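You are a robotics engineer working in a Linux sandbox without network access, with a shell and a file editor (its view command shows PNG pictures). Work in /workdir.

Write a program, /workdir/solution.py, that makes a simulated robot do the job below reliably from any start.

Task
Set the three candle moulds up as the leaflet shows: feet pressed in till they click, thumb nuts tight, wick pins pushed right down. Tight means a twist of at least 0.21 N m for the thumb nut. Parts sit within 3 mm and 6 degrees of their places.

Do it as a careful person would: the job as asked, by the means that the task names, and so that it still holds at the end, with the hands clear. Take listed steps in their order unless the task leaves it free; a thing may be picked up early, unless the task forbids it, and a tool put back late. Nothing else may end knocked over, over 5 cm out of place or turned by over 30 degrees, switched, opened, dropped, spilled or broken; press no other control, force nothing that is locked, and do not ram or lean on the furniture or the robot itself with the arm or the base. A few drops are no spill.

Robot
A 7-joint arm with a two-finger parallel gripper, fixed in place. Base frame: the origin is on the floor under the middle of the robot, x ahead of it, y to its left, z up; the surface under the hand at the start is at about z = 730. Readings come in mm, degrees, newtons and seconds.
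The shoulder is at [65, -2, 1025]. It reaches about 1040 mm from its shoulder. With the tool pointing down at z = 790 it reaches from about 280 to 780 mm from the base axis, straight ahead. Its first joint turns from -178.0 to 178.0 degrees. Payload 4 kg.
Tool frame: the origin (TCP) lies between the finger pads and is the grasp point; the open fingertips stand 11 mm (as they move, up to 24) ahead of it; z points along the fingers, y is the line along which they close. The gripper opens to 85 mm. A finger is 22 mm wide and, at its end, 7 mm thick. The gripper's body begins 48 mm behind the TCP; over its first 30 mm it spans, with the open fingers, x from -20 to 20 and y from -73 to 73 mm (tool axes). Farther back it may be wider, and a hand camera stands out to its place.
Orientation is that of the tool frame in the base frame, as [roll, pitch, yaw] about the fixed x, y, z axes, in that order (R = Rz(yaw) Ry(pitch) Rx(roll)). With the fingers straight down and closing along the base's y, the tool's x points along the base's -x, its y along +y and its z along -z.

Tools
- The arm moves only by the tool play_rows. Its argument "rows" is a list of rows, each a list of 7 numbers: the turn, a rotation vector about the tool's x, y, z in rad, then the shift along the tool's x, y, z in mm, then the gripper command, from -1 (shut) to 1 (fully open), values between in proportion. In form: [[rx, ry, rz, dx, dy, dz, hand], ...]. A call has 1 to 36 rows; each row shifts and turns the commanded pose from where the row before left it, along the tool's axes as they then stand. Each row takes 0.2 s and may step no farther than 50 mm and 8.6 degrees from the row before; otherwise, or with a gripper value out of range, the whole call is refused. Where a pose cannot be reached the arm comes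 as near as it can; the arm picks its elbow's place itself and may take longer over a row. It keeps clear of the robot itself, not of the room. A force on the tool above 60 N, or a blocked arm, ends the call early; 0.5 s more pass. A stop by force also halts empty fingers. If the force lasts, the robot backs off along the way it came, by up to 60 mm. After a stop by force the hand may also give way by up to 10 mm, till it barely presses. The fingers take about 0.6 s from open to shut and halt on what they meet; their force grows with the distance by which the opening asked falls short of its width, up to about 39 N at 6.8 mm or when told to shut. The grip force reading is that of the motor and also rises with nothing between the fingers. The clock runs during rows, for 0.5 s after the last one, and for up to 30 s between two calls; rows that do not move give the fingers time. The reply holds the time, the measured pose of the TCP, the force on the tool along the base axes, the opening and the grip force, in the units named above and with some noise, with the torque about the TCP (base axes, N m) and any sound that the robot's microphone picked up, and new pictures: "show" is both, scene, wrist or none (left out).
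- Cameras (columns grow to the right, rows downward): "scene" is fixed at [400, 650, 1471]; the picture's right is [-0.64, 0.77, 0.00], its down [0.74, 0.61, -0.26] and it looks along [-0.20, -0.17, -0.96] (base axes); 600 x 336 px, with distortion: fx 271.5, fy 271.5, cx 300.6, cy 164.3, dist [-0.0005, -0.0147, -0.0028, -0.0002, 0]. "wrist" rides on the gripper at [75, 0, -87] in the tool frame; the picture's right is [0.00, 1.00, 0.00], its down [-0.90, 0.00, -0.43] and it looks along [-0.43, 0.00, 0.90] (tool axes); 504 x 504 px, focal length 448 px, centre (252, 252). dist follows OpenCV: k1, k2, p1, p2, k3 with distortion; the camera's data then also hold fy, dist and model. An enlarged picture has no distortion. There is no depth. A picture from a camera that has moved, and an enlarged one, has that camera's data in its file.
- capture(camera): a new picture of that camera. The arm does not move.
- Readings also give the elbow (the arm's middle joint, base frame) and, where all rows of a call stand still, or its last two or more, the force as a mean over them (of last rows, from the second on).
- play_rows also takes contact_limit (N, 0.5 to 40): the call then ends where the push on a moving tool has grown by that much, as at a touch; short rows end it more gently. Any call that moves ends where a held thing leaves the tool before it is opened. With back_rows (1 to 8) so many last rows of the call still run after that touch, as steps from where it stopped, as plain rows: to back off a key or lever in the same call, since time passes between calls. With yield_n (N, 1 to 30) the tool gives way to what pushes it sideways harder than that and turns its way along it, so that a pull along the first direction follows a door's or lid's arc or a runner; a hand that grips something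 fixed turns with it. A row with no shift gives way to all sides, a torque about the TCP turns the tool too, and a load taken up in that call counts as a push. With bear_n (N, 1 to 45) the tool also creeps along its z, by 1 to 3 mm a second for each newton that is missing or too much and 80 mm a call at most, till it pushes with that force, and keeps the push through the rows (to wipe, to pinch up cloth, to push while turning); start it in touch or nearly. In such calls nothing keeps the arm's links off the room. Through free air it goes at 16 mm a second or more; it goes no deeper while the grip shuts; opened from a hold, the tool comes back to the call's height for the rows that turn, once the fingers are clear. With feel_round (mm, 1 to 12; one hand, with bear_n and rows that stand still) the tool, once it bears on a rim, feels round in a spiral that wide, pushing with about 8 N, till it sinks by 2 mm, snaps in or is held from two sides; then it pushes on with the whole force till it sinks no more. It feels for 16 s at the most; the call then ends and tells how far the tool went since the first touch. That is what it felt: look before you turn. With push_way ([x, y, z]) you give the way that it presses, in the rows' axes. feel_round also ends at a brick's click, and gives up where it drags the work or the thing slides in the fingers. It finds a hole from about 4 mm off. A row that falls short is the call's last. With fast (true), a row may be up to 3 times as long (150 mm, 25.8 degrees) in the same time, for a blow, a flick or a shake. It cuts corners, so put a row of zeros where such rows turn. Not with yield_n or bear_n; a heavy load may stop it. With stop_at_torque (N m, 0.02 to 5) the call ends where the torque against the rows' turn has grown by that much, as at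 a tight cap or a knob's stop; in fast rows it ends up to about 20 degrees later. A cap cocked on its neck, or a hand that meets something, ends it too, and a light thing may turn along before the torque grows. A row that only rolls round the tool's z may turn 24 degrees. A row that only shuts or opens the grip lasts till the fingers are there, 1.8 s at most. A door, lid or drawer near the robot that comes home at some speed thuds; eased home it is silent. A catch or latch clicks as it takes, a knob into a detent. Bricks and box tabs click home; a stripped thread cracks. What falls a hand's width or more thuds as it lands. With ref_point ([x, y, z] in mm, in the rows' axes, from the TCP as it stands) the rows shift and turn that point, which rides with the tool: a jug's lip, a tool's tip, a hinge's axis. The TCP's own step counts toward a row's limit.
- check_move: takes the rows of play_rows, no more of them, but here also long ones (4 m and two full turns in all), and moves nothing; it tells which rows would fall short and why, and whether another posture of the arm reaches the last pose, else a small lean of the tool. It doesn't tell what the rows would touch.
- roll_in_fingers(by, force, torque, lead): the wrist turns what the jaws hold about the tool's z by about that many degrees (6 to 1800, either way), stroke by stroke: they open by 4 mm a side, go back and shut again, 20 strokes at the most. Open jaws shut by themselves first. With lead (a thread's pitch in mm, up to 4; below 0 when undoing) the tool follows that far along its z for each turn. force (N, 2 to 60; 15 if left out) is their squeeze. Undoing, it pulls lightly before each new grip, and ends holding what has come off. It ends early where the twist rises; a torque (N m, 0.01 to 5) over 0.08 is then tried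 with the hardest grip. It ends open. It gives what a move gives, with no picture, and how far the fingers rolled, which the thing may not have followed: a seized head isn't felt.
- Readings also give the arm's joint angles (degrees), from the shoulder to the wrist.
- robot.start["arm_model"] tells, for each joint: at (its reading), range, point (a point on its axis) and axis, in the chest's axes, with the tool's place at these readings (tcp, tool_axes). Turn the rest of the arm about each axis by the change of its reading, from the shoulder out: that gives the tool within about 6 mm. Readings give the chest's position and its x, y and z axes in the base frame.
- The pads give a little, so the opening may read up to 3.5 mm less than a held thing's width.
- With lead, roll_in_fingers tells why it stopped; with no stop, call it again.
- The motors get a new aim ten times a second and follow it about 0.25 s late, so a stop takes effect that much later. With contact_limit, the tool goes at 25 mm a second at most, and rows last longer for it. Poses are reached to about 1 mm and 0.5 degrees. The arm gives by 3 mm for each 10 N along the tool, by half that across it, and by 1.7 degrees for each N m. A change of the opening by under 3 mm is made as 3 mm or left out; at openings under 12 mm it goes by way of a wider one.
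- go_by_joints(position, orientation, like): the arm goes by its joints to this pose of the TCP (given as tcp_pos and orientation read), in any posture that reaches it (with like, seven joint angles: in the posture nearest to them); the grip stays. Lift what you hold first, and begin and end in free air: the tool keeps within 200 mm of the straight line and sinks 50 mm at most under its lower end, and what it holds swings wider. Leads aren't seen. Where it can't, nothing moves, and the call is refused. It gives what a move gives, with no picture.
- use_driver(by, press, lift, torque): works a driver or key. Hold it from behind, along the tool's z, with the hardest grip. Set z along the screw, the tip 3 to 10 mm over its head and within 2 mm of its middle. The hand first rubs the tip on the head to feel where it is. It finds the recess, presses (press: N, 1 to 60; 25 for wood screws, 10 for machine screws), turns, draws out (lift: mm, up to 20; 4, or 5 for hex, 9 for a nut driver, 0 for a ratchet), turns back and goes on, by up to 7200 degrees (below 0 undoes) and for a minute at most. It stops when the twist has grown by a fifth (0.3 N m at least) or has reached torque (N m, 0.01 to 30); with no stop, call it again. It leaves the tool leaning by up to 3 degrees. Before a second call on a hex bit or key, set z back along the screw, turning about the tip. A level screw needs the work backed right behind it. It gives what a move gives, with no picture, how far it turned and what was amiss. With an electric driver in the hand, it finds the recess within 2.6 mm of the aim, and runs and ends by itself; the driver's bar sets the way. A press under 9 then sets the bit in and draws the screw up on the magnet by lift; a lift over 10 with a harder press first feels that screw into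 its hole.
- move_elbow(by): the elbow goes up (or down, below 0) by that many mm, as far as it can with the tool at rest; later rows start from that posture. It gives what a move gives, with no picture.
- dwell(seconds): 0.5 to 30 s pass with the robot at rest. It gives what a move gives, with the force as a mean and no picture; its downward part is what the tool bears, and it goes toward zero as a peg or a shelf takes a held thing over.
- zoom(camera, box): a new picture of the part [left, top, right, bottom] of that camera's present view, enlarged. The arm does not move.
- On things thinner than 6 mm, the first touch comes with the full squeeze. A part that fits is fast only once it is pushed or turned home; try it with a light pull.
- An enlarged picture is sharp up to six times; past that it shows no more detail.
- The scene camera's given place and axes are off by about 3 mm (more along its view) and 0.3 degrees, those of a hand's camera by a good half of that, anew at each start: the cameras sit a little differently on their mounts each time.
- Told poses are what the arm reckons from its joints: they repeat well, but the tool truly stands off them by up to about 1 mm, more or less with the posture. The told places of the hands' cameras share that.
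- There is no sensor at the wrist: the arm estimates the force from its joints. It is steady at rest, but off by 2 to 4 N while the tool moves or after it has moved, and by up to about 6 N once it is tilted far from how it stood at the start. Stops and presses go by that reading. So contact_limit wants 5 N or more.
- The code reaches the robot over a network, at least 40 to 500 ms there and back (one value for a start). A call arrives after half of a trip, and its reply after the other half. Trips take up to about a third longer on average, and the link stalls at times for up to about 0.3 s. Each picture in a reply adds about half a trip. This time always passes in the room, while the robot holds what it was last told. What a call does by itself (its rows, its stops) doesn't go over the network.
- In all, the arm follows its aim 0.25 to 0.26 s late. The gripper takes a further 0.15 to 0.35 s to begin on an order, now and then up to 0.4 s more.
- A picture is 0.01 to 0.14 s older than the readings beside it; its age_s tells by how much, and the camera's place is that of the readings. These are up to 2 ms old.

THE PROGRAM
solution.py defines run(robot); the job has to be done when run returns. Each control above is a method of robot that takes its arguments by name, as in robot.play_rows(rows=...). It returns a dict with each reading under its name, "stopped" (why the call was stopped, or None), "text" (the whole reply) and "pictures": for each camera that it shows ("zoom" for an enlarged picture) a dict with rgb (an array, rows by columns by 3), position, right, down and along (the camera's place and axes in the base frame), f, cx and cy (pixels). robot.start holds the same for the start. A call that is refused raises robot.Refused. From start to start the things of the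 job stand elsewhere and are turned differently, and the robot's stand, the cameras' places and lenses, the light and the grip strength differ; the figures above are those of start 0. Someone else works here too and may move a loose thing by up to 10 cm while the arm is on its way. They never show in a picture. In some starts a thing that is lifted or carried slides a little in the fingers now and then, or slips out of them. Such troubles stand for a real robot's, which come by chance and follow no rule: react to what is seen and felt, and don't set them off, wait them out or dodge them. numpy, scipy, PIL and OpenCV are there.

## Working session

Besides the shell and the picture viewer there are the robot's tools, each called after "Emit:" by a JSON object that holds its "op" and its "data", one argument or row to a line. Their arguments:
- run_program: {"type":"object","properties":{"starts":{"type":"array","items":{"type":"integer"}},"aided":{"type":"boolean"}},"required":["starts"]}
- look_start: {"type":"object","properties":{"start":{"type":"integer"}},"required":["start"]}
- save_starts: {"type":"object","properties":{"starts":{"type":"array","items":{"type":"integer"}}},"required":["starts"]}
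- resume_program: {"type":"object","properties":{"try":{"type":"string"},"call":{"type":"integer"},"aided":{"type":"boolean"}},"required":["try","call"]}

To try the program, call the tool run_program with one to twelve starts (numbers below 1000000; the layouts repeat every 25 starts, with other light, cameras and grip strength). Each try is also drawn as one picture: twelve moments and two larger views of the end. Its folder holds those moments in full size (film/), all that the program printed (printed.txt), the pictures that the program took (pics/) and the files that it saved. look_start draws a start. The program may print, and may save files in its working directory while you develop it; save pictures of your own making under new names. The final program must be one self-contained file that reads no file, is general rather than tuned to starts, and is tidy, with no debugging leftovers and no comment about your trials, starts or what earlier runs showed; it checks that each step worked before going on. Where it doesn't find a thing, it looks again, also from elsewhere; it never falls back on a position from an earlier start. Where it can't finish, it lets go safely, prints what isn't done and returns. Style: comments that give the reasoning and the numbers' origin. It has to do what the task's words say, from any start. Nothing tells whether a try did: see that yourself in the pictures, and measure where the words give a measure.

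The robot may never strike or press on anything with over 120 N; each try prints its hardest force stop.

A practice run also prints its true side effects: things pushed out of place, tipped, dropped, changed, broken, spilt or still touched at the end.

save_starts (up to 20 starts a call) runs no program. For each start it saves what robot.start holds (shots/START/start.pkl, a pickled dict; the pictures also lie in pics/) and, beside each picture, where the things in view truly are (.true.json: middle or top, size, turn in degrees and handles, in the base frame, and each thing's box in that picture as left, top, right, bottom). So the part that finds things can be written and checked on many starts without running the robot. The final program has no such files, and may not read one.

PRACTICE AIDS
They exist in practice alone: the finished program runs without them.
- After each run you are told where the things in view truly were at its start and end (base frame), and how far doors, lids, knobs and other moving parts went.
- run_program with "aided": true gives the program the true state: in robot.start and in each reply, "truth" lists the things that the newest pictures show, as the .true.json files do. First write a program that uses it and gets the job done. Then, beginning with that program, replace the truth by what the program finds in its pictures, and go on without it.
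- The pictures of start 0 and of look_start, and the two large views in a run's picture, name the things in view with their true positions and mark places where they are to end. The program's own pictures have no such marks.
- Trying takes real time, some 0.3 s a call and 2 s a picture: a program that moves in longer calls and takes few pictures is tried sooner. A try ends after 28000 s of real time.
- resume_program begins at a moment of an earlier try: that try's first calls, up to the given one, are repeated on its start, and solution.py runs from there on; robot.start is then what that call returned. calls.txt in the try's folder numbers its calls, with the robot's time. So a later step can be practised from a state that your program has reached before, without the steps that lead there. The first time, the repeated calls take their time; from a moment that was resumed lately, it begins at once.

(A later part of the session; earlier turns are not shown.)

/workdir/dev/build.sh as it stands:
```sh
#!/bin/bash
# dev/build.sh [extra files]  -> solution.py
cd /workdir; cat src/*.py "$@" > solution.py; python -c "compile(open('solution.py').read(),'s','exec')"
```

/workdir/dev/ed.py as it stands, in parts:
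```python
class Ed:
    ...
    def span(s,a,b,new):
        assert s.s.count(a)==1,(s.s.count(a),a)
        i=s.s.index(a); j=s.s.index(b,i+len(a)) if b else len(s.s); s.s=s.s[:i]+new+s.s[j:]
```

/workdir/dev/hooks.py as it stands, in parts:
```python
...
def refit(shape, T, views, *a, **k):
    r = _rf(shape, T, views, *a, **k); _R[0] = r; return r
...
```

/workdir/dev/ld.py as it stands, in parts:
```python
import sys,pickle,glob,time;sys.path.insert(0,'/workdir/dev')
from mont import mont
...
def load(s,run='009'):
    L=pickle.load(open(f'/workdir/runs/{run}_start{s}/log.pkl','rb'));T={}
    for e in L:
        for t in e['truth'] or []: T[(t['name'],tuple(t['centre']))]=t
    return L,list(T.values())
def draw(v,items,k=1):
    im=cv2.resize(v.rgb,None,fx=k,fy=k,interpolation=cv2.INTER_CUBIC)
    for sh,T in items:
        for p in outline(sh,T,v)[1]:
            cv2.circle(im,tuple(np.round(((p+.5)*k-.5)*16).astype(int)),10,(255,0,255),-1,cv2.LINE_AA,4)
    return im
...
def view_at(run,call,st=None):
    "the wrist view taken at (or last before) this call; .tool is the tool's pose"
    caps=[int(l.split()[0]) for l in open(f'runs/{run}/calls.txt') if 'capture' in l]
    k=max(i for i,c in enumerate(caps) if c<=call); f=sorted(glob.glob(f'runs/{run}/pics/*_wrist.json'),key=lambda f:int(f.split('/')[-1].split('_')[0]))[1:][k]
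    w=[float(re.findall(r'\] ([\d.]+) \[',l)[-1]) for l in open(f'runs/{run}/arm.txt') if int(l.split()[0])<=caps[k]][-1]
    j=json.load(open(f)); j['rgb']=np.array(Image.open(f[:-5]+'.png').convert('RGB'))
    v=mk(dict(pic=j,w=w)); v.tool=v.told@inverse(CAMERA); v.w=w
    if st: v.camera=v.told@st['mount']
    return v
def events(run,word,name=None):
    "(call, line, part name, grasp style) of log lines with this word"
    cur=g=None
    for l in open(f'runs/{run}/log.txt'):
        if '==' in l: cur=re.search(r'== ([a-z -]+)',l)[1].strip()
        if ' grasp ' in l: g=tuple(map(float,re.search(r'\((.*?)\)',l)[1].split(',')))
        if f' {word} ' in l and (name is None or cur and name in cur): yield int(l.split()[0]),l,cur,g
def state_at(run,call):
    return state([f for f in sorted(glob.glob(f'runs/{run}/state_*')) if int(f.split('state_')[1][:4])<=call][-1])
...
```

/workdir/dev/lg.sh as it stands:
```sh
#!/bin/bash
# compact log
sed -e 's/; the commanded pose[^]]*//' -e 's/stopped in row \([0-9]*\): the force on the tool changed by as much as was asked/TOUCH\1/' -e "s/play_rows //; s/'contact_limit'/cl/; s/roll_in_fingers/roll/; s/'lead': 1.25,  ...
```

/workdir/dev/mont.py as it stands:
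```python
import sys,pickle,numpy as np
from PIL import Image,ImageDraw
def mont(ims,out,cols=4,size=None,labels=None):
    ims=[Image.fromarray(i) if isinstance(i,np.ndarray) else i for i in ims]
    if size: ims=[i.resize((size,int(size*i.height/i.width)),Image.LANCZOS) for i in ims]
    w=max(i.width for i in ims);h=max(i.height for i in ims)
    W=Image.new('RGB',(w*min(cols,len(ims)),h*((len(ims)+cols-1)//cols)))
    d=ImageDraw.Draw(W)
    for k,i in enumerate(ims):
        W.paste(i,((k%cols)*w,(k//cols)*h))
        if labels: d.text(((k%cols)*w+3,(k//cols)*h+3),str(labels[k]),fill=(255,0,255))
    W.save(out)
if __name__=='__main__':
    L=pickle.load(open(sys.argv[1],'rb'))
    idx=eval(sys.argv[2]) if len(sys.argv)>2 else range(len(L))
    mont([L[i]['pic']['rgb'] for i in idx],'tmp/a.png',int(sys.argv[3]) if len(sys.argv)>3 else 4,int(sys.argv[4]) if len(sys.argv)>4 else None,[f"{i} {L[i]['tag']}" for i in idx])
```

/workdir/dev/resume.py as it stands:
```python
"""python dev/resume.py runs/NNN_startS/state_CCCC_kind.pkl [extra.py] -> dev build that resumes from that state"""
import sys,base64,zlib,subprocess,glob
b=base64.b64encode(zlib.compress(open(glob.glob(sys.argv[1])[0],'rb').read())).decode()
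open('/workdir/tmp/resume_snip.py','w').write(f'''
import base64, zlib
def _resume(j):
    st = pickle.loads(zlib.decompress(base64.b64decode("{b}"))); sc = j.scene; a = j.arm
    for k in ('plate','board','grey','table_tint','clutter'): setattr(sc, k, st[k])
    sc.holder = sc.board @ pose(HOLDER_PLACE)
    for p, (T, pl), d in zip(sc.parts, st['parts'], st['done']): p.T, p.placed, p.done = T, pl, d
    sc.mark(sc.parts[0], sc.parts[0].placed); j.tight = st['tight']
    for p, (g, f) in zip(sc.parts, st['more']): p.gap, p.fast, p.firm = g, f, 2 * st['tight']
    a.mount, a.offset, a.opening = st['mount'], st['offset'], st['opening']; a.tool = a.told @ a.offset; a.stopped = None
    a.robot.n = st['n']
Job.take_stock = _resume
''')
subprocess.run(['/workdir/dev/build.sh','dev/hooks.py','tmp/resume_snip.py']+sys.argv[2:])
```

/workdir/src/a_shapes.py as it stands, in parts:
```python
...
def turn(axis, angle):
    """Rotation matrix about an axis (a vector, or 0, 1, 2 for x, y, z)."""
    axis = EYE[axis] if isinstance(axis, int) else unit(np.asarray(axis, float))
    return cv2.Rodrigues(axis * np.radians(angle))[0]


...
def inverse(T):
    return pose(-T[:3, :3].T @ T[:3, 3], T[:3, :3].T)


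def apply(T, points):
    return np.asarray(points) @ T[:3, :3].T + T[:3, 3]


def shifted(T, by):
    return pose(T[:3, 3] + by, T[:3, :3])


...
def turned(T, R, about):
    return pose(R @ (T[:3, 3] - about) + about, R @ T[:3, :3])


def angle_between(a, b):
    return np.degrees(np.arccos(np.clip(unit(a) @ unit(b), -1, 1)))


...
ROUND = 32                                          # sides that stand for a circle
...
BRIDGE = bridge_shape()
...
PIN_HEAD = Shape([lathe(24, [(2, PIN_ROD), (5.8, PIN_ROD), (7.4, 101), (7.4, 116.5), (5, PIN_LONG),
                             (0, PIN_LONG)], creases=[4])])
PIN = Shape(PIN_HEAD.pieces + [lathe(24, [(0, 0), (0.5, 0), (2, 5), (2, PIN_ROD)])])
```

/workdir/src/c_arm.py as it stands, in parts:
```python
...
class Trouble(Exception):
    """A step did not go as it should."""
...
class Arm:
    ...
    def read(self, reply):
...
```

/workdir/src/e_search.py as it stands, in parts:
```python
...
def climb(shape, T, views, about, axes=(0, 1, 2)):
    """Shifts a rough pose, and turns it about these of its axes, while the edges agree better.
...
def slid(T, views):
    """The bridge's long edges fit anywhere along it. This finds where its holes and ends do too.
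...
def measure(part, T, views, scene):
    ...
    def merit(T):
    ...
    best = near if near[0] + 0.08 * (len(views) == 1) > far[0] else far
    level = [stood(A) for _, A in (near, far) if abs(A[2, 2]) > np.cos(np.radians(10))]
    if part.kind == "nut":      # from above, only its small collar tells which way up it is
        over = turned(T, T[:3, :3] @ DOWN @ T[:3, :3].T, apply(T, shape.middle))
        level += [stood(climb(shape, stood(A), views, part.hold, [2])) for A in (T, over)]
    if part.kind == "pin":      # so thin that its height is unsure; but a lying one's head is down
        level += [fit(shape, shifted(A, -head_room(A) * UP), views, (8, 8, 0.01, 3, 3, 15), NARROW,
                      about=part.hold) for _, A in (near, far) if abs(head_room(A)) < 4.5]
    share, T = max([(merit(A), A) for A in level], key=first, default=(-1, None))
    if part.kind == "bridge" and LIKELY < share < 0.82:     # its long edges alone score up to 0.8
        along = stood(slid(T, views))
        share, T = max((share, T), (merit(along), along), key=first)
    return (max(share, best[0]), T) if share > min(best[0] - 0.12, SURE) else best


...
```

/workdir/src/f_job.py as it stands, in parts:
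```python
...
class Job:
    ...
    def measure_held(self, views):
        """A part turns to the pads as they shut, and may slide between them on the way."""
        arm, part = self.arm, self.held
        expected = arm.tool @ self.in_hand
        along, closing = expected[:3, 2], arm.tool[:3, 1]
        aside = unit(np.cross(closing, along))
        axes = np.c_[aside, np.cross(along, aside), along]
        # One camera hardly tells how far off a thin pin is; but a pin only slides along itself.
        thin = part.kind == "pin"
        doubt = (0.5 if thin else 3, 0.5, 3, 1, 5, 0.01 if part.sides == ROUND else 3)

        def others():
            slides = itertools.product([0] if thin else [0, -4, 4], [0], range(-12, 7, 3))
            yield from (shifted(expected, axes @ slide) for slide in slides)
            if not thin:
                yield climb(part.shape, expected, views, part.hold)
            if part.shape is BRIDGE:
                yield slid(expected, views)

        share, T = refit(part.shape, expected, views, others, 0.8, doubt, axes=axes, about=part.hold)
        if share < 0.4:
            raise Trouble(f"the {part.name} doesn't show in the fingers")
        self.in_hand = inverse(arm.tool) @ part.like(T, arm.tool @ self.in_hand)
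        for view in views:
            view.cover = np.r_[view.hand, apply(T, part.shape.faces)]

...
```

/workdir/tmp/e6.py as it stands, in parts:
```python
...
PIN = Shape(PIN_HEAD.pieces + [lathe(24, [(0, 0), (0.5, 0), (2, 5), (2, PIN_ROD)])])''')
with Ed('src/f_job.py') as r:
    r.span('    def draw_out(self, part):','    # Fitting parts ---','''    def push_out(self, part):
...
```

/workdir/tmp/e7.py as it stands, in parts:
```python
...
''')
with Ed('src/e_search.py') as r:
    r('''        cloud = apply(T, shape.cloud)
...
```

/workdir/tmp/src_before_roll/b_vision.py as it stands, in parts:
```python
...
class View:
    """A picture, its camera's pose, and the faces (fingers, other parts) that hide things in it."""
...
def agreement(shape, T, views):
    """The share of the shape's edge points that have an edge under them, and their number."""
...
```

View /workdir/tmp/a.png

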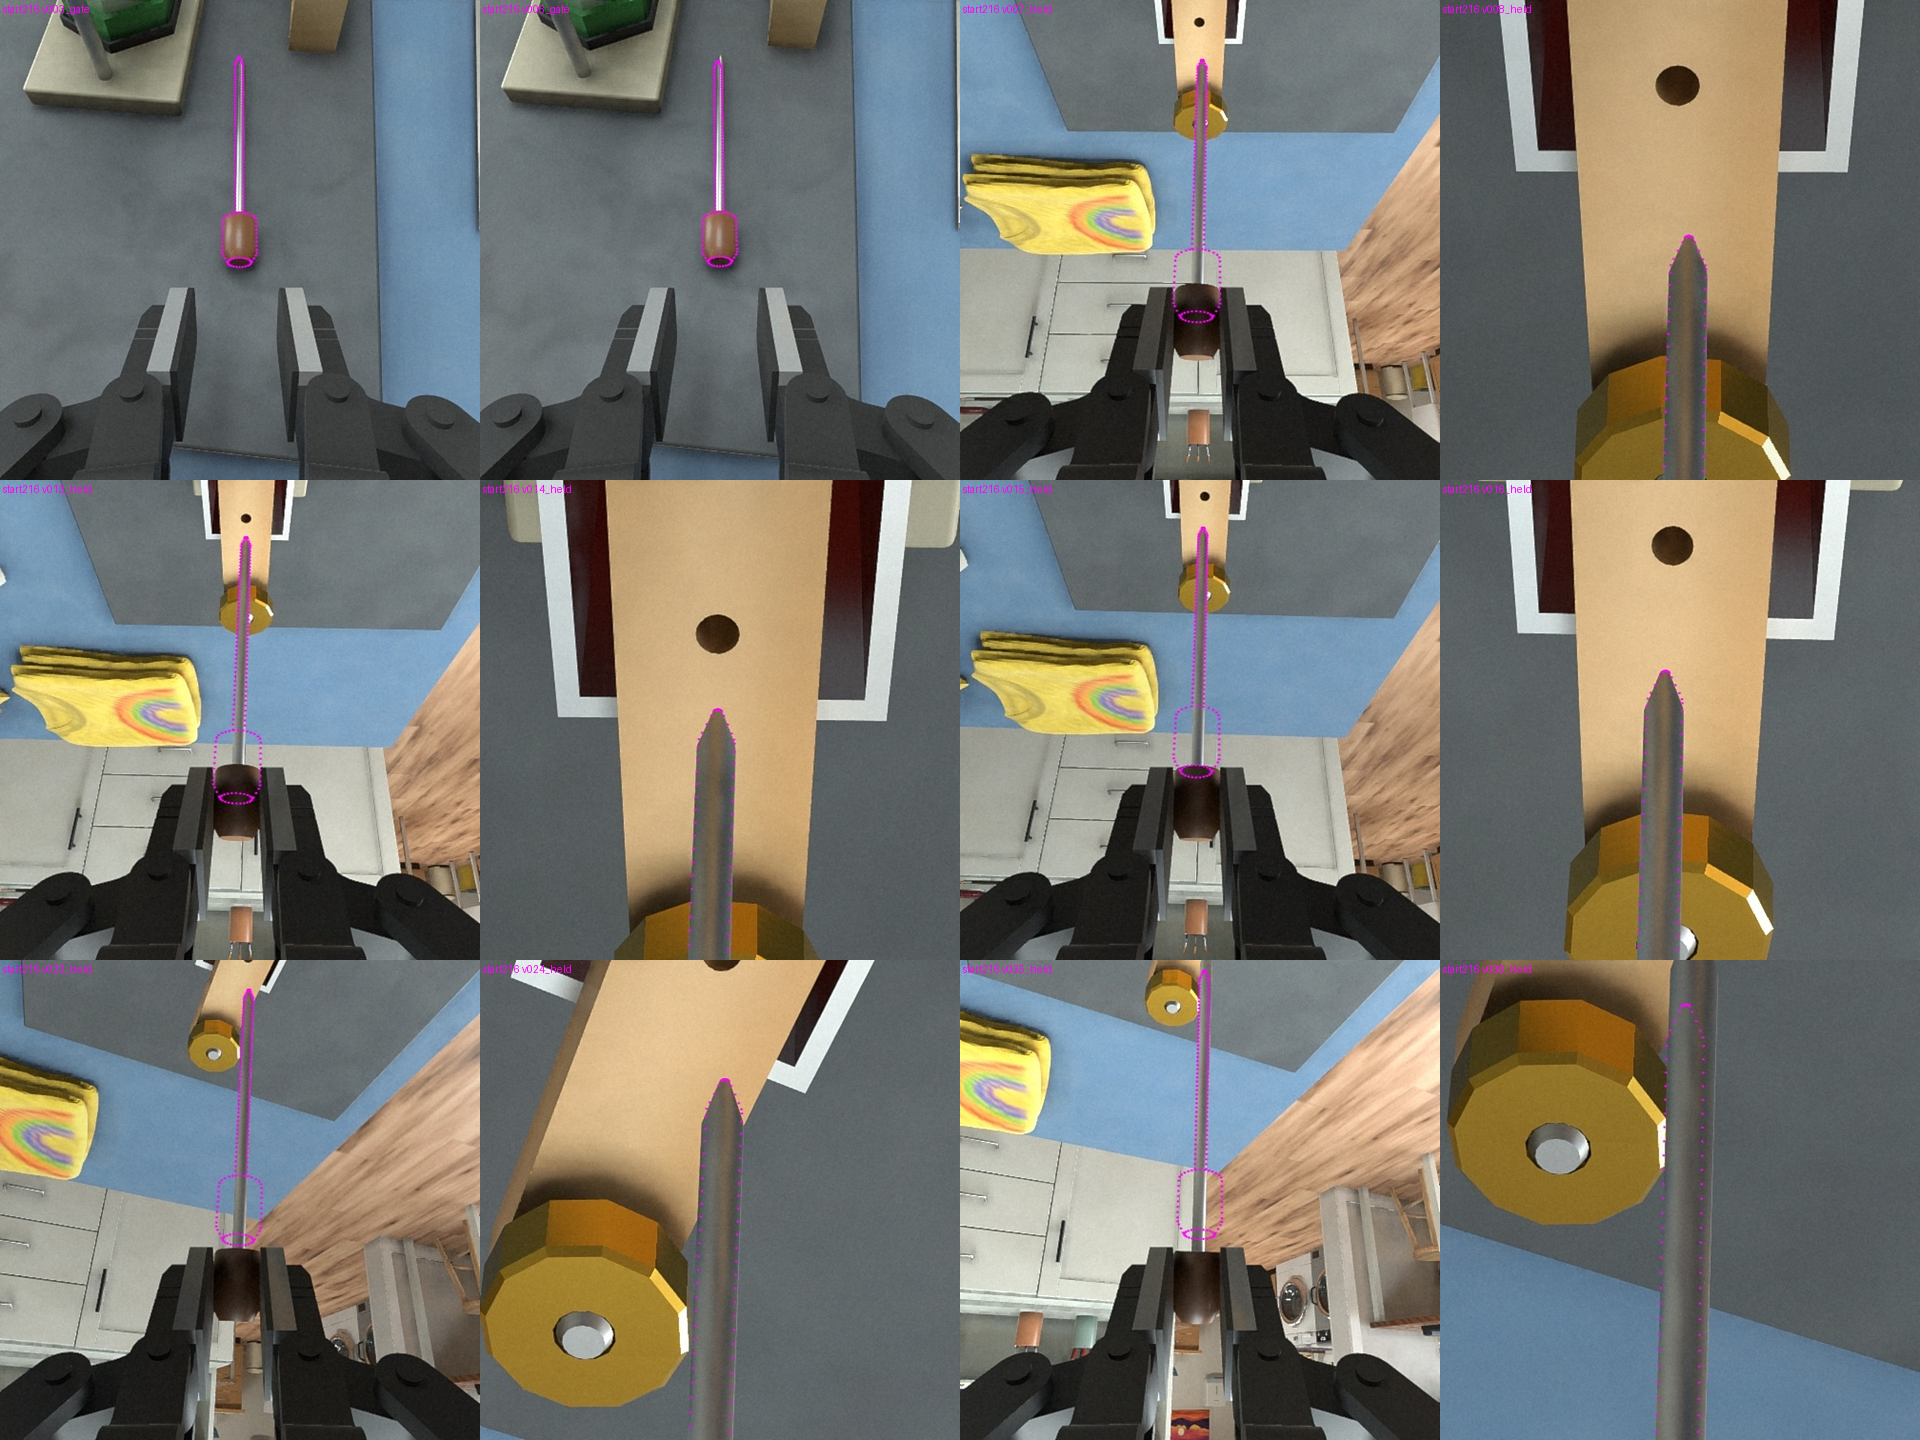

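```bash
cd /workdir && cat tmp/q6.py; cat dev/ed.py; grep -h "held" runs/04[37]_start*/log.txt | grep "v[0-9]*\]', '\[v" | awk '{print $5}' | sort -n | awk '{a[NR]=$1} END {print NR, a[1], a[int(NR*.05)], a[int(NR*.25)], a[int(NR*.5)], a[NR]}'
```

```text
# in-hand fits of pins with the old and new model; the picture taken last before each insertion
exec(open('dev/ld.py').read())
OLD=Shape([lathe(24, [(0, 0), (2, 0), (2, PIN_ROD), (5.8, PIN_ROD), (7.4, 101),(7.4, 116.5), (5, PIN_LONG), (0, PIN_LONG)], creases=[6])])
def zoom_at(run,call,st,v0):
    caps=[int(l.split()[0]) for l in open(f'runs/{run}/calls.txt') if 'zoom' in l]
    k=max(i for i,c in enumerate(caps) if c<=call); f=sorted(glob.glob(f'runs/{run}/pics/*_zoom.json'),key=lambda f:int(f.split('/')[-1].split('_')[0]))[k]
    j=json.load(open(f)); j['rgb']=np.array(Image.open(f[:-5]+'.png').convert('RGB'))
    v=View(j,v0.hand); v.camera=v.told@st['mount']; return v
ims=[]
for run in sys.argv[1:]:
    L=open(f'runs/{run}/log.txt').read().split('\n'); n=0
    for call,l,cur,g in events(run,'glide','pin'):
        sc,st=state_at(run,call); p=sc.parts[-1]
        v=view_at(run,call,st); z=zoom_at(run,call,st,v)
        G=[x for x in p.grasps if np.allclose(x.style[:len(g)],g)][0]
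        T0=v.tool@inverse(G.T); T0=turned(T0,swing(T0[:3,2],UP),apply(T0,p.hold)); res=[]
        along, closing = T0[:3, 2], v.tool[:3, 1]; aside = unit(np.cross(closing, along)); axes = np.c_[aside, np.cross(along, aside), along]
        T=T0
        for S in (OLD,PIN):
            for _ in range(2): share,T=refit(S,T,[v,z],lambda:[shifted(T,axes@[0,0,k]) for k in range(-12,7,3)],.8,(.5,.5,3,1,5,.01),axes=axes,about=p.hold)
            res.append((share,T))
        d=(res[1][1]-res[0][1])[:3,3]@axes
        nxt=[re.findall(r'\] F|([\d.]+)\] F',x) for x in L[L.index(l.rstrip('\n'))+1:][:2] if 'contact_limit' in x]
        print(run[4:],g[1:3],'old',round(res[0][0],2),'new',round(res[1][0],2),'tip moved',d.round(1),'tip z',res[1][1][2,3].round(1),'touch',[round(float(x[0])-v.tool[2,3]+res[1][1][2,3]-862,1) for x in nxt],flush=True)
        if n<2: ims.append(cv2.getRectSubPix(draw(z,[(PIN,res[1][1])],3),(300,300),tuple(map(float,z.project(res[1][1][:3,3])*3))))
        n+=1
        if n>4: break
cv2.imwrite('tmp/a.png',np.hstack(ims[:6])[...,::-1])
class Ed:
    def __init__(s,p): s.p='/workdir/'+p; s.s=open(s.p).read()
    def __enter__(s): return s
    def __exit__(s,t,*a):
        if t is None: open(s.p,'w').write(s.s)
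    def __call__(s,a,b):
        assert s.s.count(a)==1,(s.s.count(a),a); s.s=s.s.replace(a,b)
    def span(s,a,b,new):
        assert s.s.count(a)==1,(s.s.count(a),a)
        i=s.s.index(a); j=s.s.index(b,i+len(a)) if b else len(s.s); s.s=s.s[:i]+new+s.s[j:]
184 0.7 0.75 0.82 0.86 0.94
```

```bash
cd /workdir && cat > tmp/e1.py <<'E'
import sys;sys.path.insert(0,'/workdir/dev')
from ed import Ed
with Ed('src/e_search.py') as r:
    r("""    share, T = max([(merit(A), A) for A in level], key=first, default=(-1, None))
""","""    if not level:
        return best
    share, T = max([(merit(A), A) for A in level], key=first)
""")
with Ed('src/f_job.py') as r:
    r.span("""        # One camera hardly tells how far off a thin pin is;""","""        if share < 0.4:
            raise Trouble(f"the {part.name} doesn't show""","""        # One camera hardly tells how far off a thin pin is. But a pin only slides along itself or
        # swings round its head; the tip alone can't tell which, so both are tried.
        thin = part.kind == "pin"
        doubt = (0.5 if thin else 3, 0.5, 3, 1, 5, 0.01 if part.sides == ROUND else 3)

        def others():
            swings = range(-15, 16, 3) if thin else [0]
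            slides = (itertools.product([0], [0], [0, -5]) if thin else
                      itertools.product([0, -4, 4], [0], range(-12, 7, 3)))
            for angle, slide in itertools.product(swings, slides):
                T = turned(expected, turn(closing, angle), apply(expected, part.hold))
                yield shifted(T, axes @ slide)
            if not thin:
                yield climb(part.shape, expected, views, part.hold)
            if part.shape is BRIDGE:
                yield slid(expected, views)

        share, T = refit(part.shape, expected, views, others, 0.9 if thin else 0.8, doubt, axes=axes,
                         about=part.hold)
""")
E
python tmp/e1.py; cat > tmp/q9.py <<'E'
# replays measure_held for pins
exec(open('dev/ld.py').read())
import types
def zoom_at(run,call,st,v0):
    caps=[int(l.split()[0]) for l in open(f'runs/{run}/calls.txt') if 'zoom' in l]
    k=max(i for i,c in enumerate(caps) if c<=call); f=sorted(glob.glob(f'runs/{run}/pics/*_zoom.json'),key=lambda f:int(f.split('/')[-1].split('_')[0]))[k]
    j=json.load(open(f)); j['rgb']=np.array(Image.open(f[:-5]+'.png').convert('RGB'))
    v=View(j,v0.hand); v.camera=v.told@st['mount']; return v
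ims=[]
for run in sys.argv[1:]:
    j=Job.__new__(Job); last=None
    took=[c for c,*_ in events(run,'took','pin')]
    for call,l,cur,g in events(run,'held','pin'):
        if l.count('[v')<2: continue
        sc,st=state_at(run,call); p=sc.parts[-1]
        v=view_at(run,call,st); z=zoom_at(run,call,st,v)
        k=max(c for c in took if c<=call)
        if k!=last:
            G=[x for x in p.grasps if np.allclose(x.style[:len(g)],g)][0]; j.in_hand=H0=inverse(G.T); last=k
        j.held=p; j.arm=types.SimpleNamespace(tool=v.tool); t=time.time()
        try: j.measure_held([v,z])
        except Trouble as e: print(e)
        T=v.tool@j.in_hand; v.cover=z.cover=v.hand
        print(run[4:],call,g[1:4],np.round(agreement(PIN,T,[v,z]),2),np.round(agreement(PIN_HEAD,T,[v]),2),'slid',(apply(j.in_hand,p.hold)-apply(H0,p.hold)).round(1),'turn',round(angle_between(j.in_hand[:3,2],H0[:3,2]),1),f'{time.time()-t:.1f}s | was',l.split('held')[1][:45].strip(),flush=True)
        ims.append(draw(v,[(PIN,T)]))
cv2.imwrite('tmp/a.png',np.hstack(ims[:8:2])[...,::-1])
E
head -3 runs/050_start216/calls.txt; grep -c . runs/050_start216/calls.txt; ls runs/050_start216/pics | head -5; ls runs/050_start216/pics | wc -l; ls runs/050_start216/state*; python tmp/q9.py 050_start216
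```

```text
1 1.0 s play_rows
2 6.6 s play_rows
3 6.6 s capture
1100
1002_wrist.json
1002_wrist.png
1004_wrist.json
1004_wrist.png
1006_wrist.json
346
runs/050_start216/state_0655_nut.pkl
runs/050_start216/state_0655_pin.pkl
runs/050_start216/state_0999_pin.pkl
the wick pin doesn't show in the fingers
start216 690 (-37.5, 2.0, 6.0) [  0.13 167.  ] [ 0.13 54.  ] slid [0. 0. 0.] turn 0.0 0.2s | was [  0.74 222.  ] slid [ 8.   0.1 10.4] 3.1 ['
the wick pin doesn't show in the fingers
start216 695 (-37.5, 2.0, 6.0) [  0.13 167.  ] [ 0.15 54.  ] slid [0. 0. 0.] turn 0.0 0.2s | was [  0.75 222.  ] slid [-0.4 -0.  -0.6] 0.2 ['
the wick pin doesn't show in the fingers
start216 704 (-37.5, 2.0, 6.0) [  0.14 167.  ] [ 0.15 54.  ] slid [0. 0. 0.] turn 0.0 0.2s | was [  0.67 223.  ] slid [ 0.   0.1 -0. ] 1.1 ['
the wick pin doesn't show in the fingers
start216 709 (-37.5, 2.0, 6.0) [  0.1 167. ] [ 0.06 54.  ] slid [0. 0. 0.] turn 0.0 0.2s | was [  0.71 222.  ] slid [ 0.2 -0.   0.1] 0.1 ['
the wick pin doesn't show in the fingers
start216 718 (-37.5, 2.0, 6.0) [  0.16 167.  ] [ 0.07 54.  ] slid [0. 0. 0.] turn 0.0 0.2s | was [  0.7 227. ] slid [ 5.2 -0.2  7.3] 1.1 ['[v
the wick pin doesn't show in the fingers
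start216 723 (-37.5, 2.0, 6.0) [  0.11 167.  ] [ 0.17 54.  ] slid [0. 0. 0.] turn 0.0 0.2s | was [  0.68 227.  ] slid [ 0.1  0.1 -0.1] 0.1 ['
the wick pin doesn't show in the fingers
start216 732 (-37.5, 2.0, 6.0) [  0.13 167.  ] [ 0.04 54.  ] slid [0. 0. 0.] turn 0.0 0.2s | was [  0.67 231.  ] slid [-0.1  0.  -0.2] 1.8 ['
the wick pin doesn't show in the fingers
start216 737 (-37.5, 2.0, 6.0) [  0.07 167.  ] [ 0.15 54.  ] slid [0. 0. 0.] turn 0.0 0.2s | was [  0.71 231.  ] slid [-0.   0.2 -0.1] 0.2 ['
the wick pin doesn't show in the fingers
start216 748 (-37.5, 2.0, 6.0) [  0.1 167. ] [ 0.11 54.  ] slid [0. 0. 0.] turn 0.0 0.2s | was [  0.74 237.  ] slid [2.6 0.4 3.6] 1.7 ['[v2
the wick pin doesn't show in the fingers
start216 753 (-37.5, 2.0, 6.0) [  0.15 167.  ] [ 0.09 54.  ] slid [0. 0. 0.] turn 0.0 0.2s | was [  0.76 237.  ] slid [-0.8 -0.1 -1.1] 0.5 ['
the wick pin doesn't show in the fingers
start216 762 (-37.5, 2.0, 6.0) [  0.13 167.  ] [ 0.07 54.  ] slid [0. 0. 0.] turn 0.0 0.2s | was [  0.75 242.  ] slid [2.4 0.1 2.9] 1.6 ['[v2
the wick pin doesn't show in the fingers
start216 767 (-37.5, 2.0, 6.0) [  0.12 167.  ] [ 0.15 54.  ] slid [0. 0. 0.] turn 0.0 0.2s | was [  0.75 242.  ] slid [-0.3  0.  -0.4] 0.2 ['Traceback (most recent call last):
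  File "/workdir/tmp/q9.py", line 16, in <module>
    v=view_at(run,call,st); z=zoom_at(run,call,st,v)
                              ~~~~~~~^^^^^^^^^^^^^^^
  File "/workdir/tmp/q9.py", line 6, in zoom_at
    k=max(i for i,c in enumerate(caps) if c<=call); f=sorted(glob.glob(f'runs/{run}/pics/*_zoom.json'),key=lambda f:int(f.split('/')[-1].split('_')[0]))[k]
                                                      ~~~~~~~~~~~~~~~~~~~~~~~~~~~~~~~~~~~~~~~~~~~~~~~~~~~~~~~~~~~~~~~~~~~~~~~~~~~~~~~~~~~~~~~~~~~~~~~~~~^^^
IndexError: list index out of range
```

```bash
cd /workdir && ls runs/050_start216/pics | grep json | sort -n | tr '\n' ' ' | cut -c1-1500; echo; grep -E "capture|zoom" runs/050_start216/calls.txt | awk '$1>650{printf "%s%s ", $1, substr($4,1,1)}' | cut -c1-600; echo;  ls runs/043_start*/pics -d | head -1
```

```text
723_wrist.json 725_wrist.json 729_wrist.json 731_wrist.json 733_wrist.json 736_wrist.json 745_wrist.json 746_zoom.json 750_wrist.json 751_zoom.json 759_wrist.json 760_zoom.json 764_wrist.json 765_zoom.json 773_wrist.json 774_zoom.json 778_wrist.json 779_zoom.json 788_wrist.json 789_zoom.json 793_wrist.json 794_zoom.json 804_wrist.json 805_zoom.json 809_wrist.json 810_zoom.json 818_wrist.json 819_zoom.json 823_wrist.json 824_zoom.json 832_wrist.json 833_zoom.json 837_wrist.json 838_zoom.json 846_wrist.json 847_zoom.json 851_wrist.json 852_zoom.json 862_wrist.json 865_wrist.json 867_wrist.json 869_wrist.json 871_wrist.json 873_wrist.json 875_wrist.json 877_wrist.json 879_wrist.json 881_wrist.json 883_wrist.json 885_wrist.json 887_wrist.json 889_wrist.json 891_wrist.json 894_wrist.json 896_wrist.json 898_wrist.json 900_wrist.json 902_wrist.json 904_wrist.json 906_wrist.json 908_wrist.json 936_wrist.json 938_wrist.json 940_wrist.json 942_wrist.json 944_wrist.json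 946_wrist.json 948_wrist.json 950_wrist.json 952_wrist.json 954_wrist.json 956_wrist.json 958_wrist.json 960_wrist.json 962_wrist.json 965_wrist.json 967_wrist.json 969_wrist.json 971_wrist.json 973_wrist.json 975_wrist.json 977_wrist.json 979_wrist.json 981_wrist.json 983_wrist.json 985_wrist.json 987_wrist.json 989_wrist.json 991_wrist.json 993_wrist.json 995_wrist.json 997_wrist.json 999_wrist.json 1002_wrist.json 1004_wrist.json 1006_wrist.json 1008_wrist.json 1010_wrist.json 1012_wrist.json 1014_wrist.json 1016_wris

668c 670c 673c 675c 677c 680c 689c 690z 694c 695z 703c 704z 708c 709z 717c 718z 722c 723z 731c 732z 736c 737z 747c 748z 752c 753z 761c 762z 766c 767z 775c 776z 780c 781z 789c 790z 794c 795z 804c 807c 809c 811c 813c 815c 817c 819c 821c 823c 825c 827c 829c 831c 833c 835c 837c 839c 841c 843c 845c 847c 849c 876c 878c 880c 882c 884c 886c 888c 890c 892c 894c 896c 898c 900c 902c 904c 906c 908c 910c 912c 914c 916c 918c 920c 922c 924c 926c 928c 930c 932c 934c 936c 938c 940c 942c 944c 946c 948c 950c 952c 954c 956c 958c 961c 963c 965c 967c 969c 971c 973c 975c 977c 979c 981c 983c 985c 987c 989c 991c 993c 

runs/043_start140/pics
```

```bash
cd /workdir && sed -i "s/split('_')\[0\]))\[1:\]\[k\]/split('_')[0]))[k-len(caps)]/" dev/ld.py && sed -i "s/split('_')\[0\]))\[k\]/split('_')[0]))[k-len(caps)]/" tmp/q9.py && python tmp/q9.py 050_start216
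```

```text
start216 690 (-37.5, 2.0, 6.0) [  0.82 203.  ] [ 0.73 49.  ] slid [0.6 0.2 0.6] turn 2.5 0.2s | was [  0.74 222.  ] slid [ 8.   0.1 10.4] 3.1 ['
start216 695 (-37.5, 2.0, 6.0) [  0.81 203.  ] [ 0.76 49.  ] slid [0.7 0.2 0.5] turn 2.4 0.3s | was [  0.75 222.  ] slid [-0.4 -0.  -0.6] 0.2 ['
start216 704 (-37.5, 2.0, 6.0) [  0.8 204. ] [ 0.75 48.  ] slid [0.6 0.2 0.3] turn 3.4 0.2s | was [  0.67 223.  ] slid [ 0.   0.1 -0. ] 1.1 ['
start216 709 (-37.5, 2.0, 6.0) [  0.83 205.  ] [ 0.81 48.  ] slid [0.7 0.2 0.2] turn 3.4 0.3s | was [  0.71 222.  ] slid [ 0.2 -0.   0.1] 0.1 ['
start216 718 (-37.5, 2.0, 6.0) [  0.82 207.  ] [ 0.83 46.  ] slid [0.7 0.2 0.1] turn 5.6 0.3s | was [  0.7 227. ] slid [ 5.2 -0.2  7.3] 1.1 ['[v
start216 723 (-37.5, 2.0, 6.0) [  0.83 205.  ] [ 0.78 46.  ] slid [ 0.7  0.2 -0.1] turn 5.6 0.2s | was [  0.68 227.  ] slid [ 0.1  0.1 -0.1] 0.1 ['
start216 732 (-37.5, 2.0, 6.0) [  0.83 208.  ] [ 0.85 46.  ] slid [ 0.6  0.3 -0.1] turn 7.3 0.3s | was [  0.67 231.  ] slid [-0.1  0.  -0.2] 1.8 ['
start216 737 (-37.5, 2.0, 6.0) [  0.83 208.  ] [ 0.85 46.  ] slid [ 0.6  0.3 -0.1] turn 7.2 0.2s | was [  0.71 231.  ] slid [-0.   0.2 -0.1] 0.2 ['
start216 748 (-37.5, 2.0, 6.0) [  0.9 212. ] [ 0.93 44.  ] slid [ 0.4  0.1 -0.4] turn 10.7 0.3s | was [  0.74 237.  ] slid [2.6 0.4 3.6] 1.7 ['[v2
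start216 753 (-37.5, 2.0, 6.0) [  0.9 213. ] [ 0.85 46.  ] slid [ 0.4  0.1 -0.5] turn 10.7 0.0s | was [  0.76 237.  ] slid [-0.8 -0.1 -1.1] 0.5 ['
start216 762 (-37.5, 2.0, 6.0) [  0.93 202.  ] [ 0.91 34.  ] slid [ 0.2  0.1 -0.7] turn 13.8 0.3s | was [  0.75 242.  ] slid [2.4 0.1 2.9] 1.6 ['[v2
start216 767 (-37.5, 2.0, 6.0) [  0.92 202.  ] [ 0.88 34.  ] slid [ 0.2  0.1 -0.8] turn 13.8 0.0s | was [  0.75 242.  ] slid [-0.3  0.  -0.4] 0.2 ['
start216 776 (-37.5, 2.0, 6.0) [  0.95 204.  ] [ 0.91 32.  ] slid [ 0.1  0.2 -0.9] turn 17.0 0.0s | was [  0.75 247.  ] slid [ 1.3 -0.   1.5] 2.4 ['
start216 781 (-37.5, 2.0, 6.0) [  0.92 204.  ] [ 0.82 33.  ] slid [ 0.8  0.2 -0.5] turn 16.6 0.0s | was [  0.63 247.  ] slid [ 0.2 -0.4  0.2] 1.1 ['
start216 790 (-37.5, 2.0, 6.0) [  0.84 193.  ] [ 0.84 32.  ] slid [ 0.3  0.3 -0.8] turn 18.2 0.3s | was [  0.62 243.  ] slid [-1.4  0.6 -1.6] 0.7 ['
start216 795 (-37.5, 2.0, 6.0) [  0.9 172. ] [ 0.91 35.  ] slid [ 0.4  0.2 -0.7] turn 21.0 0.0s | was [  0.68 239.  ] slid [-4.4 -0.7 -5.1] 1.9 ['
```

```bash
cd /workdir && python tmp/q9.py $(ls runs | grep ^043 | head -8) 2>&1 | cut -c1-130 | awk 'NR%2==0' | head -60
```

```text
start140 475 (0.0, 0.0, 0.0) [  0.84 226.  ] [ 0.84 56.  ] slid [ 0.1 -0.1  2.2] turn 1.5 0.3s | was [  0.87 225.  ] slid [ 0.1  0
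start140 509 (7.5, 0.0, 0.0) [  0.78 199.  ] [ 0.77 53.  ] slid [-0.4 -0.   1.2] turn 1.4 0.3s | was [  0.77 194.  ] slid [-0.1  0
start140 543 (0.0, 0.0, 0.0) [  0.81 224.  ] [ 0.71 52.  ] slid [-0.   0.1  0.6] turn 0.5 0.3s | was [  0.84 223.  ] slid [ 0.1  0
start152 477 (0.0, 0.0, 0.0) [  0.86 228.  ] [ 0.87 55.  ] slid [-0.2  0.1  1. ] turn 0.5 0.3s | was [  0.85 226.  ] slid [-0.1  0
start152 490 (0.0, 0.0, 0.0) [  0.85 233.  ] [ 0.87 61.  ] slid [-0.4  0.1  1.3] turn 0.9 0.3s | was [  0.86 228.  ] slid [-0.1 -0
start152 525 (0.0, 0.0, 0.0) [  0.87 230.  ] [ 0.83 58.  ] slid [-0.4  0.1  0.6] turn 0.3 0.3s | was [  0.87 235.  ] slid [-0.1  0
start152 538 (0.0, 0.0, 0.0) [  0.86 232.  ] [ 0.85 60.  ] slid [-0.7  0.1  0.9] turn 0.5 0.3s | was [  0.86 237.  ] slid [-0.1 -0
start152 572 (0.0, 0.0, 0.0) [  0.77 230.  ] [ 0.76 58.  ] slid [-0.4  0.1 -0.4] turn 0.4 0.3s | was [  0.77 231.  ] slid [-0.1  0
start202 466 (0.0, 0.0, 0.0) [  0.87 228.  ] [ 0.78 49.  ] slid [-0.4  0.1  0.1] turn 2.3 0.3s | was [  0.85 226.  ] slid [-0.2 -0
start202 479 (0.0, 0.0, 0.0) [  0.89 224.  ] [ 0.86 49.  ] slid [-0.9  0.1  0.4] turn 0.6 0.3s | was [  0.88 225.  ] slid [-0.1 -0
start202 492 (0.0, 0.0, 0.0) [  0.9 225. ] [ 0.82 49.  ] slid [-1.1  0.1  0.7] turn 0.4 0.3s | was [  0.9 226. ] slid [-0.1 -0.   
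start202 527 (0.0, 0.0, 0.0) [  0.87 224.  ] [ 0.9 49. ] slid [-0.   0.   1.1] turn 0.2 0.3s | was [  0.87 223.  ] slid [ 0. -0. -
start202 561 (0.0, 0.0, 0.0) [  0.83 226.  ] [ 0.83 52.  ] slid [-0.2  0.1  0.2] turn 0.9 0.3s | was [  0.83 215.  ] slid [-0.1  0
start213 492 (7.5, 0.0, 0.0) [  0.88 198.  ] [ 0.8 54. ] slid [-0.7  0.3  0.6] turn 1.6 0.2s | was [  0.86 190.  ] slid [-0.2 -0. 
start213 526 (7.5, 0.0, 0.0) [  0.8 186. ] [ 0.78 54.  ] slid [-0.7  0.3  0.9] turn 0.7 0.3s | was [  0.79 180.  ] slid [-0.3  0. 
start213 560 (0.0, 0.0, 0.0) [  0.87 221.  ] [ 0.75 51.  ] slid [-0.3  0.2  0.3] turn 0.7 0.3s | was [  0.88 227.  ] slid [-0.1 -0
start218 489 (7.5, 0.0, 0.0) [  0.9 188. ] [ 0.81 52.  ] slid [-0.3  0.4  0.1] turn 0.7 0.3s | was [  0.88 179.  ] slid [-0.1 -0. 
start218 523 (7.5, 0.0, 0.0) [  0.84 202.  ] [ 0.87 52.  ] slid [-0.6  0.3  0.5] turn 1.8 0.3s | was [  0.79 192.  ] slid [-0.1 -0
start218 557 (0.0, 0.0, 0.0) [  0.87 220.  ] [ 0.88 50.  ] slid [-0.2  0.5  1.6] turn 0.6 0.3s | was [  0.87 227.  ] slid [-0.1 -0
start218 570 (0.0, 0.0, 0.0) [  0.88 220.  ] [ 0.88 50.  ] slid [-0.4  0.4  1.8] turn 0.3 0.3s | was [  0.87 228.  ] slid [-0.  -0
start218 584 (0.0, 0.0, 0.0) [  0.85 224.  ] [ 0.88 50.  ] slid [-0.5  0.4  1.9] turn 2.0 0.3s | was [  0.84 214.  ] slid [-0.   0
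start222 507 (0.0, 0.0, 0.0) [  0.85 220.  ] [ 0.83 48.  ] slid [-0.3 -0.3  0.9] turn 0.3 0.3s | was [  0.86 228.  ] slid [-0.1 -0
start222 541 (0.0, 0.0, 0.0) [  0.83 219.  ] [ 0.81 47.  ] slid [-0.3 -0.3  0.2] turn 0.7 0.3s | was [  0.82 219.  ] slid [-0.1  0
start222 575 (0.0, 0.0, 0.0) [  0.87 221.  ] [ 0.69 49.  ] slid [-0.3 -0.2  0.9] turn 0.6 0.3s | was [  0.91 228.  ] slid [-0.1  0
start222 589 (0.0, 0.0, 0.0) [  0.88 220.  ] [ 0.83 48.  ] slid [-0.5 -0.3  0.9] turn 0.9 0.3s | was [  0.89 228.  ] slid [-0.1  0
start222 603 (0.0, 0.0, 0.0) [  0.91 222.  ] [ 0.9 48. ] slid [-0.6 -0.4  1. ] turn 0.9 0.0s | was [  0.94 228.  ] slid [-0.1 -0. 
start222 617 (0.0, 0.0, 0.0) [  0.89 220.  ] [ 0.88 48.  ] slid [-0.8 -0.3  1.1] turn 1.2 0.3s | was [  0.89 224.  ] slid [-0.1  0
start222 633 (0.0, 0.0, 0.0) [  0.81 218.  ] [ 0.93 46.  ] slid [-0.8 -0.4  0.9] turn 1.2 0.3s | was [  0.83 223.  ] slid [-0.  0.
```

```bash
cd /workdir && python dev/resume.py runs/047_start216/state_0655_pin.pkl && echo ok
```

```text
ok
```

Emit:
{"op": "resume_program", "data": {
  "try": "047_start216",
  "call": 655,
  "aided": true
}}

```text
start 216: the program ran to its end; ended at 1493 s after 58 calls; force stops 0; side effects: none; picture: runs/051_start216/film.png
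truly, at the start (base frame, mm): square mould tube middle [703.0, -34.0, 777.0], turned -42.0 degrees; wick pin middle [654.0, 280.0, 799.0], turned -90.0 degrees; round mould tube middle [444.0, -61.0, 779.0], turned 44.0 degrees; wick pin middle [654.0, 221.0, 799.0], turned -90.0 degrees; six-sided mould tube middle [481.0, 25.0, 779.0], turned -17.0 degrees; wick pin middle [654.0, 159.0, 799.0], turned -90.0 degrees; wick bridge middle [448.0, 220.0, 746.0], turned -90.0 degrees; square mould foot middle [503.0, 448.0, 753.0], turned -110.0 degrees; round mould foot middle [665.0, 457.0, 753.0], turned 64.0 degrees; six-sided mould foot middle [374.0, 485.0, 753.0], turned 32.0 degrees; thumb nut middle [389.0, 360.0, 747.0], turned 94.0 degrees; thumb nut middle [342.0, 135.0, 742.0], turned -43.0 degrees; candle mould board middle [520.0, 220.0, 754.0], turned -90.0 degrees; mould base plate middle [550.0, 220.0, 809.0], turned -90.0 degrees
truly, at the end (base frame, mm): square mould tube middle [551.0, 295.0, 808.0], turned -180.0 degrees; wick pin middle [551.0, 294.0, 822.0], turned -100.0 degrees; round mould tube middle [551.0, 220.0, 808.0], turned 86.0 degrees; wick pin middle [551.0, 220.0, 822.0], turned -90.0 degrees; six-sided mould tube middle [550.0, 145.0, 808.0], turned -30.0 degrees; wick pin middle [551.0, 144.0, 822.0], turned -69.0 degrees; wick bridge middle [551.0, 219.0, 855.0], turned -90.0 degrees; square mould foot middle [551.0, 295.0, 765.0], turned -90.0 degrees; round mould foot middle [551.0, 220.0, 765.0], turned 153.0 degrees; six-sided mould foot middle [550.0, 145.0, 765.0], turned 90.0 degrees; thumb nut middle [551.0, 344.0, 870.0], turned 175.0 degrees; thumb nut middle [550.0, 96.0, 870.0], turned -49.0 degrees; mould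 base plate middle [551.0, 220.0, 809.0], turned -90.0 degrees; candle mould board middle [520.0, 220.0, 754.0], turned -90.0 degrees; candle mould leaflet middle [855.0, 236.0, 863.0], turned -96.0 degrees
Trouble: there is no room to take the wick pin.
The moulds are set up.
```

```bash
cd /workdir && dev/lg.sh 051_start216 160 | tail -14; python dev/resume.py runs/047_start206/state_0307_bridge.pkl && echo ok
```

```text
 670 1405 grasp (0.0, -37.5, 2.0, 6.0, 0.0) direct lean 48
 673 1420 gate wick pin 0.41 moved [ 0.1 -0.2 -0. ] tilt 85.3 v3
 677 1430 find wick pin 2 [(0.83, [623, 64, 742], 85)] 0s [v4, v5]
 677 1430 grasp (0.0, -37.5, 2.0, 6.0, 0.0) direct lean 47
 680 1443 gate wick pin 0.43 moved [ 0.3 -0.1 0. ] tilt 85.0 v6
 686 1450 took 14.8
 690 1459 held [ 0.84 201. ] slid [ 0. 0.2 -0.1] 2.1 [v7, v8]
 695 1462 held [ 0.84 199. ] slid [ 0.1 0. -0.1] 0.1 [v9, v10]
 699 1466 glide miss [ 0.09 -0.09 2.08] 0.1
 701 1477 * {cl: 6} [551.7, 274.3, 893.8] F [-2.8, 4.6, 0.2] w 14.8 [TOUCH15]
 704 1479 plate [ 0.82 485. ] moved [-0.3 1.4 -0.1] v11
 704 1479 inspect 0.56 0.79 [-0. -0.1 0.6] y-0.0 t0.4 v12
 710 1489 * {cl: 12} [551.1, 295.3, 906.8] F [-3.1, 0.0, -0.1] w 0.0 [TOUCH9]
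 712 1491 pressed -0.39
ok
```

Emit:
{"op": "resume_program", "data": {
  "try": "047_start206",
  "call": 307,
  "aided": true
}}

```text
start 206: the program ran to its end; ended at 1495 s after 370 calls; force stops 0; side effects: none; picture: runs/052_start206/film.png
truly, at the start (base frame, mm): square mould tube middle [458.0, 220.0, 779.0], turned -82.0 degrees; wick pin middle [554.0, 480.0, 799.0], turned -90.0 degrees; round mould tube middle [275.0, 257.0, 779.0], turned -83.0 degrees; wick pin middle [554.0, 421.0, 799.0], turned -90.0 degrees; six-sided mould tube middle [387.0, 191.0, 779.0], turned 176.0 degrees; wick pin middle [554.0, 359.0, 799.0], turned -90.0 degrees; wick bridge middle [348.0, 420.0, 746.0], turned -90.0 degrees; square mould foot middle [427.0, 606.0, 753.0], turned 83.0 degrees; round mould foot middle [566.0, 655.0, 753.0], turned 28.0 degrees; six-sided mould foot middle [293.0, 723.0, 750.0], turned -104.0 degrees; thumb nut middle [302.0, 564.0, 747.0], turned 151.0 degrees; thumb nut middle [240.0, 356.0, 740.0], turned 119.0 degrees; leaf cloth middle [584.0, -12.0, 751.0], its own corners [[485.0, 0.0, 740.0], [573.0, 21.0, 731.0], [739.0, 51.0, 740.0], [584.0, -122.0, 732.0]], 28% lying open; candle tin lid middle [680.0, 160.0, 737.0], turned -90.0 degrees; gift candle tin middle [770.0, 160.0, 752.0], turned -90.0 degrees
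truly, at the end (base frame, mm): square mould tube middle [450.0, 495.0, 808.0], turned 0.0 degrees; wick pin middle [450.0, 345.0, 822.0], turned -161.0 degrees; round mould tube middle [450.0, 420.0, 808.0], turned 6.0 degrees; wick pin middle [451.0, 495.0, 822.0], turned -94.0 degrees; six-sided mould tube middle [450.0, 345.0, 808.0], turned -90.0 degrees; wick pin middle [451.0, 420.0, 822.0], turned -91.0 degrees; wick bridge middle [450.0, 419.0, 855.0], turned -90.0 degrees; square mould foot middle [451.0, 495.0, 765.0], turned 180.0 degrees; round mould foot middle [450.0, 420.0, 765.0], turned 52.0 degrees; six-sided mould foot middle [450.0, 345.0, 765.0], turned 90.0 degrees; thumb nut middle [450.0, 296.0, 870.0], turned -177.0 degrees; thumb nut middle [451.0, 544.0, 870.0], turned 111.0 degrees; mould base plate middle [450.0, 420.0, 809.0], turned -90.0 degrees; candle mould board middle [420.0, 420.0, 754.0], turned -90.0 degrees; candle mould leaflet middle [724.0, 504.0, 863.0], turned -92.0 degrees; candle tin lid middle [680.0, 160.0, 737.0], turned -90.0 degrees
Trouble: there is no room to take the bridge.
The moulds are set up.
```

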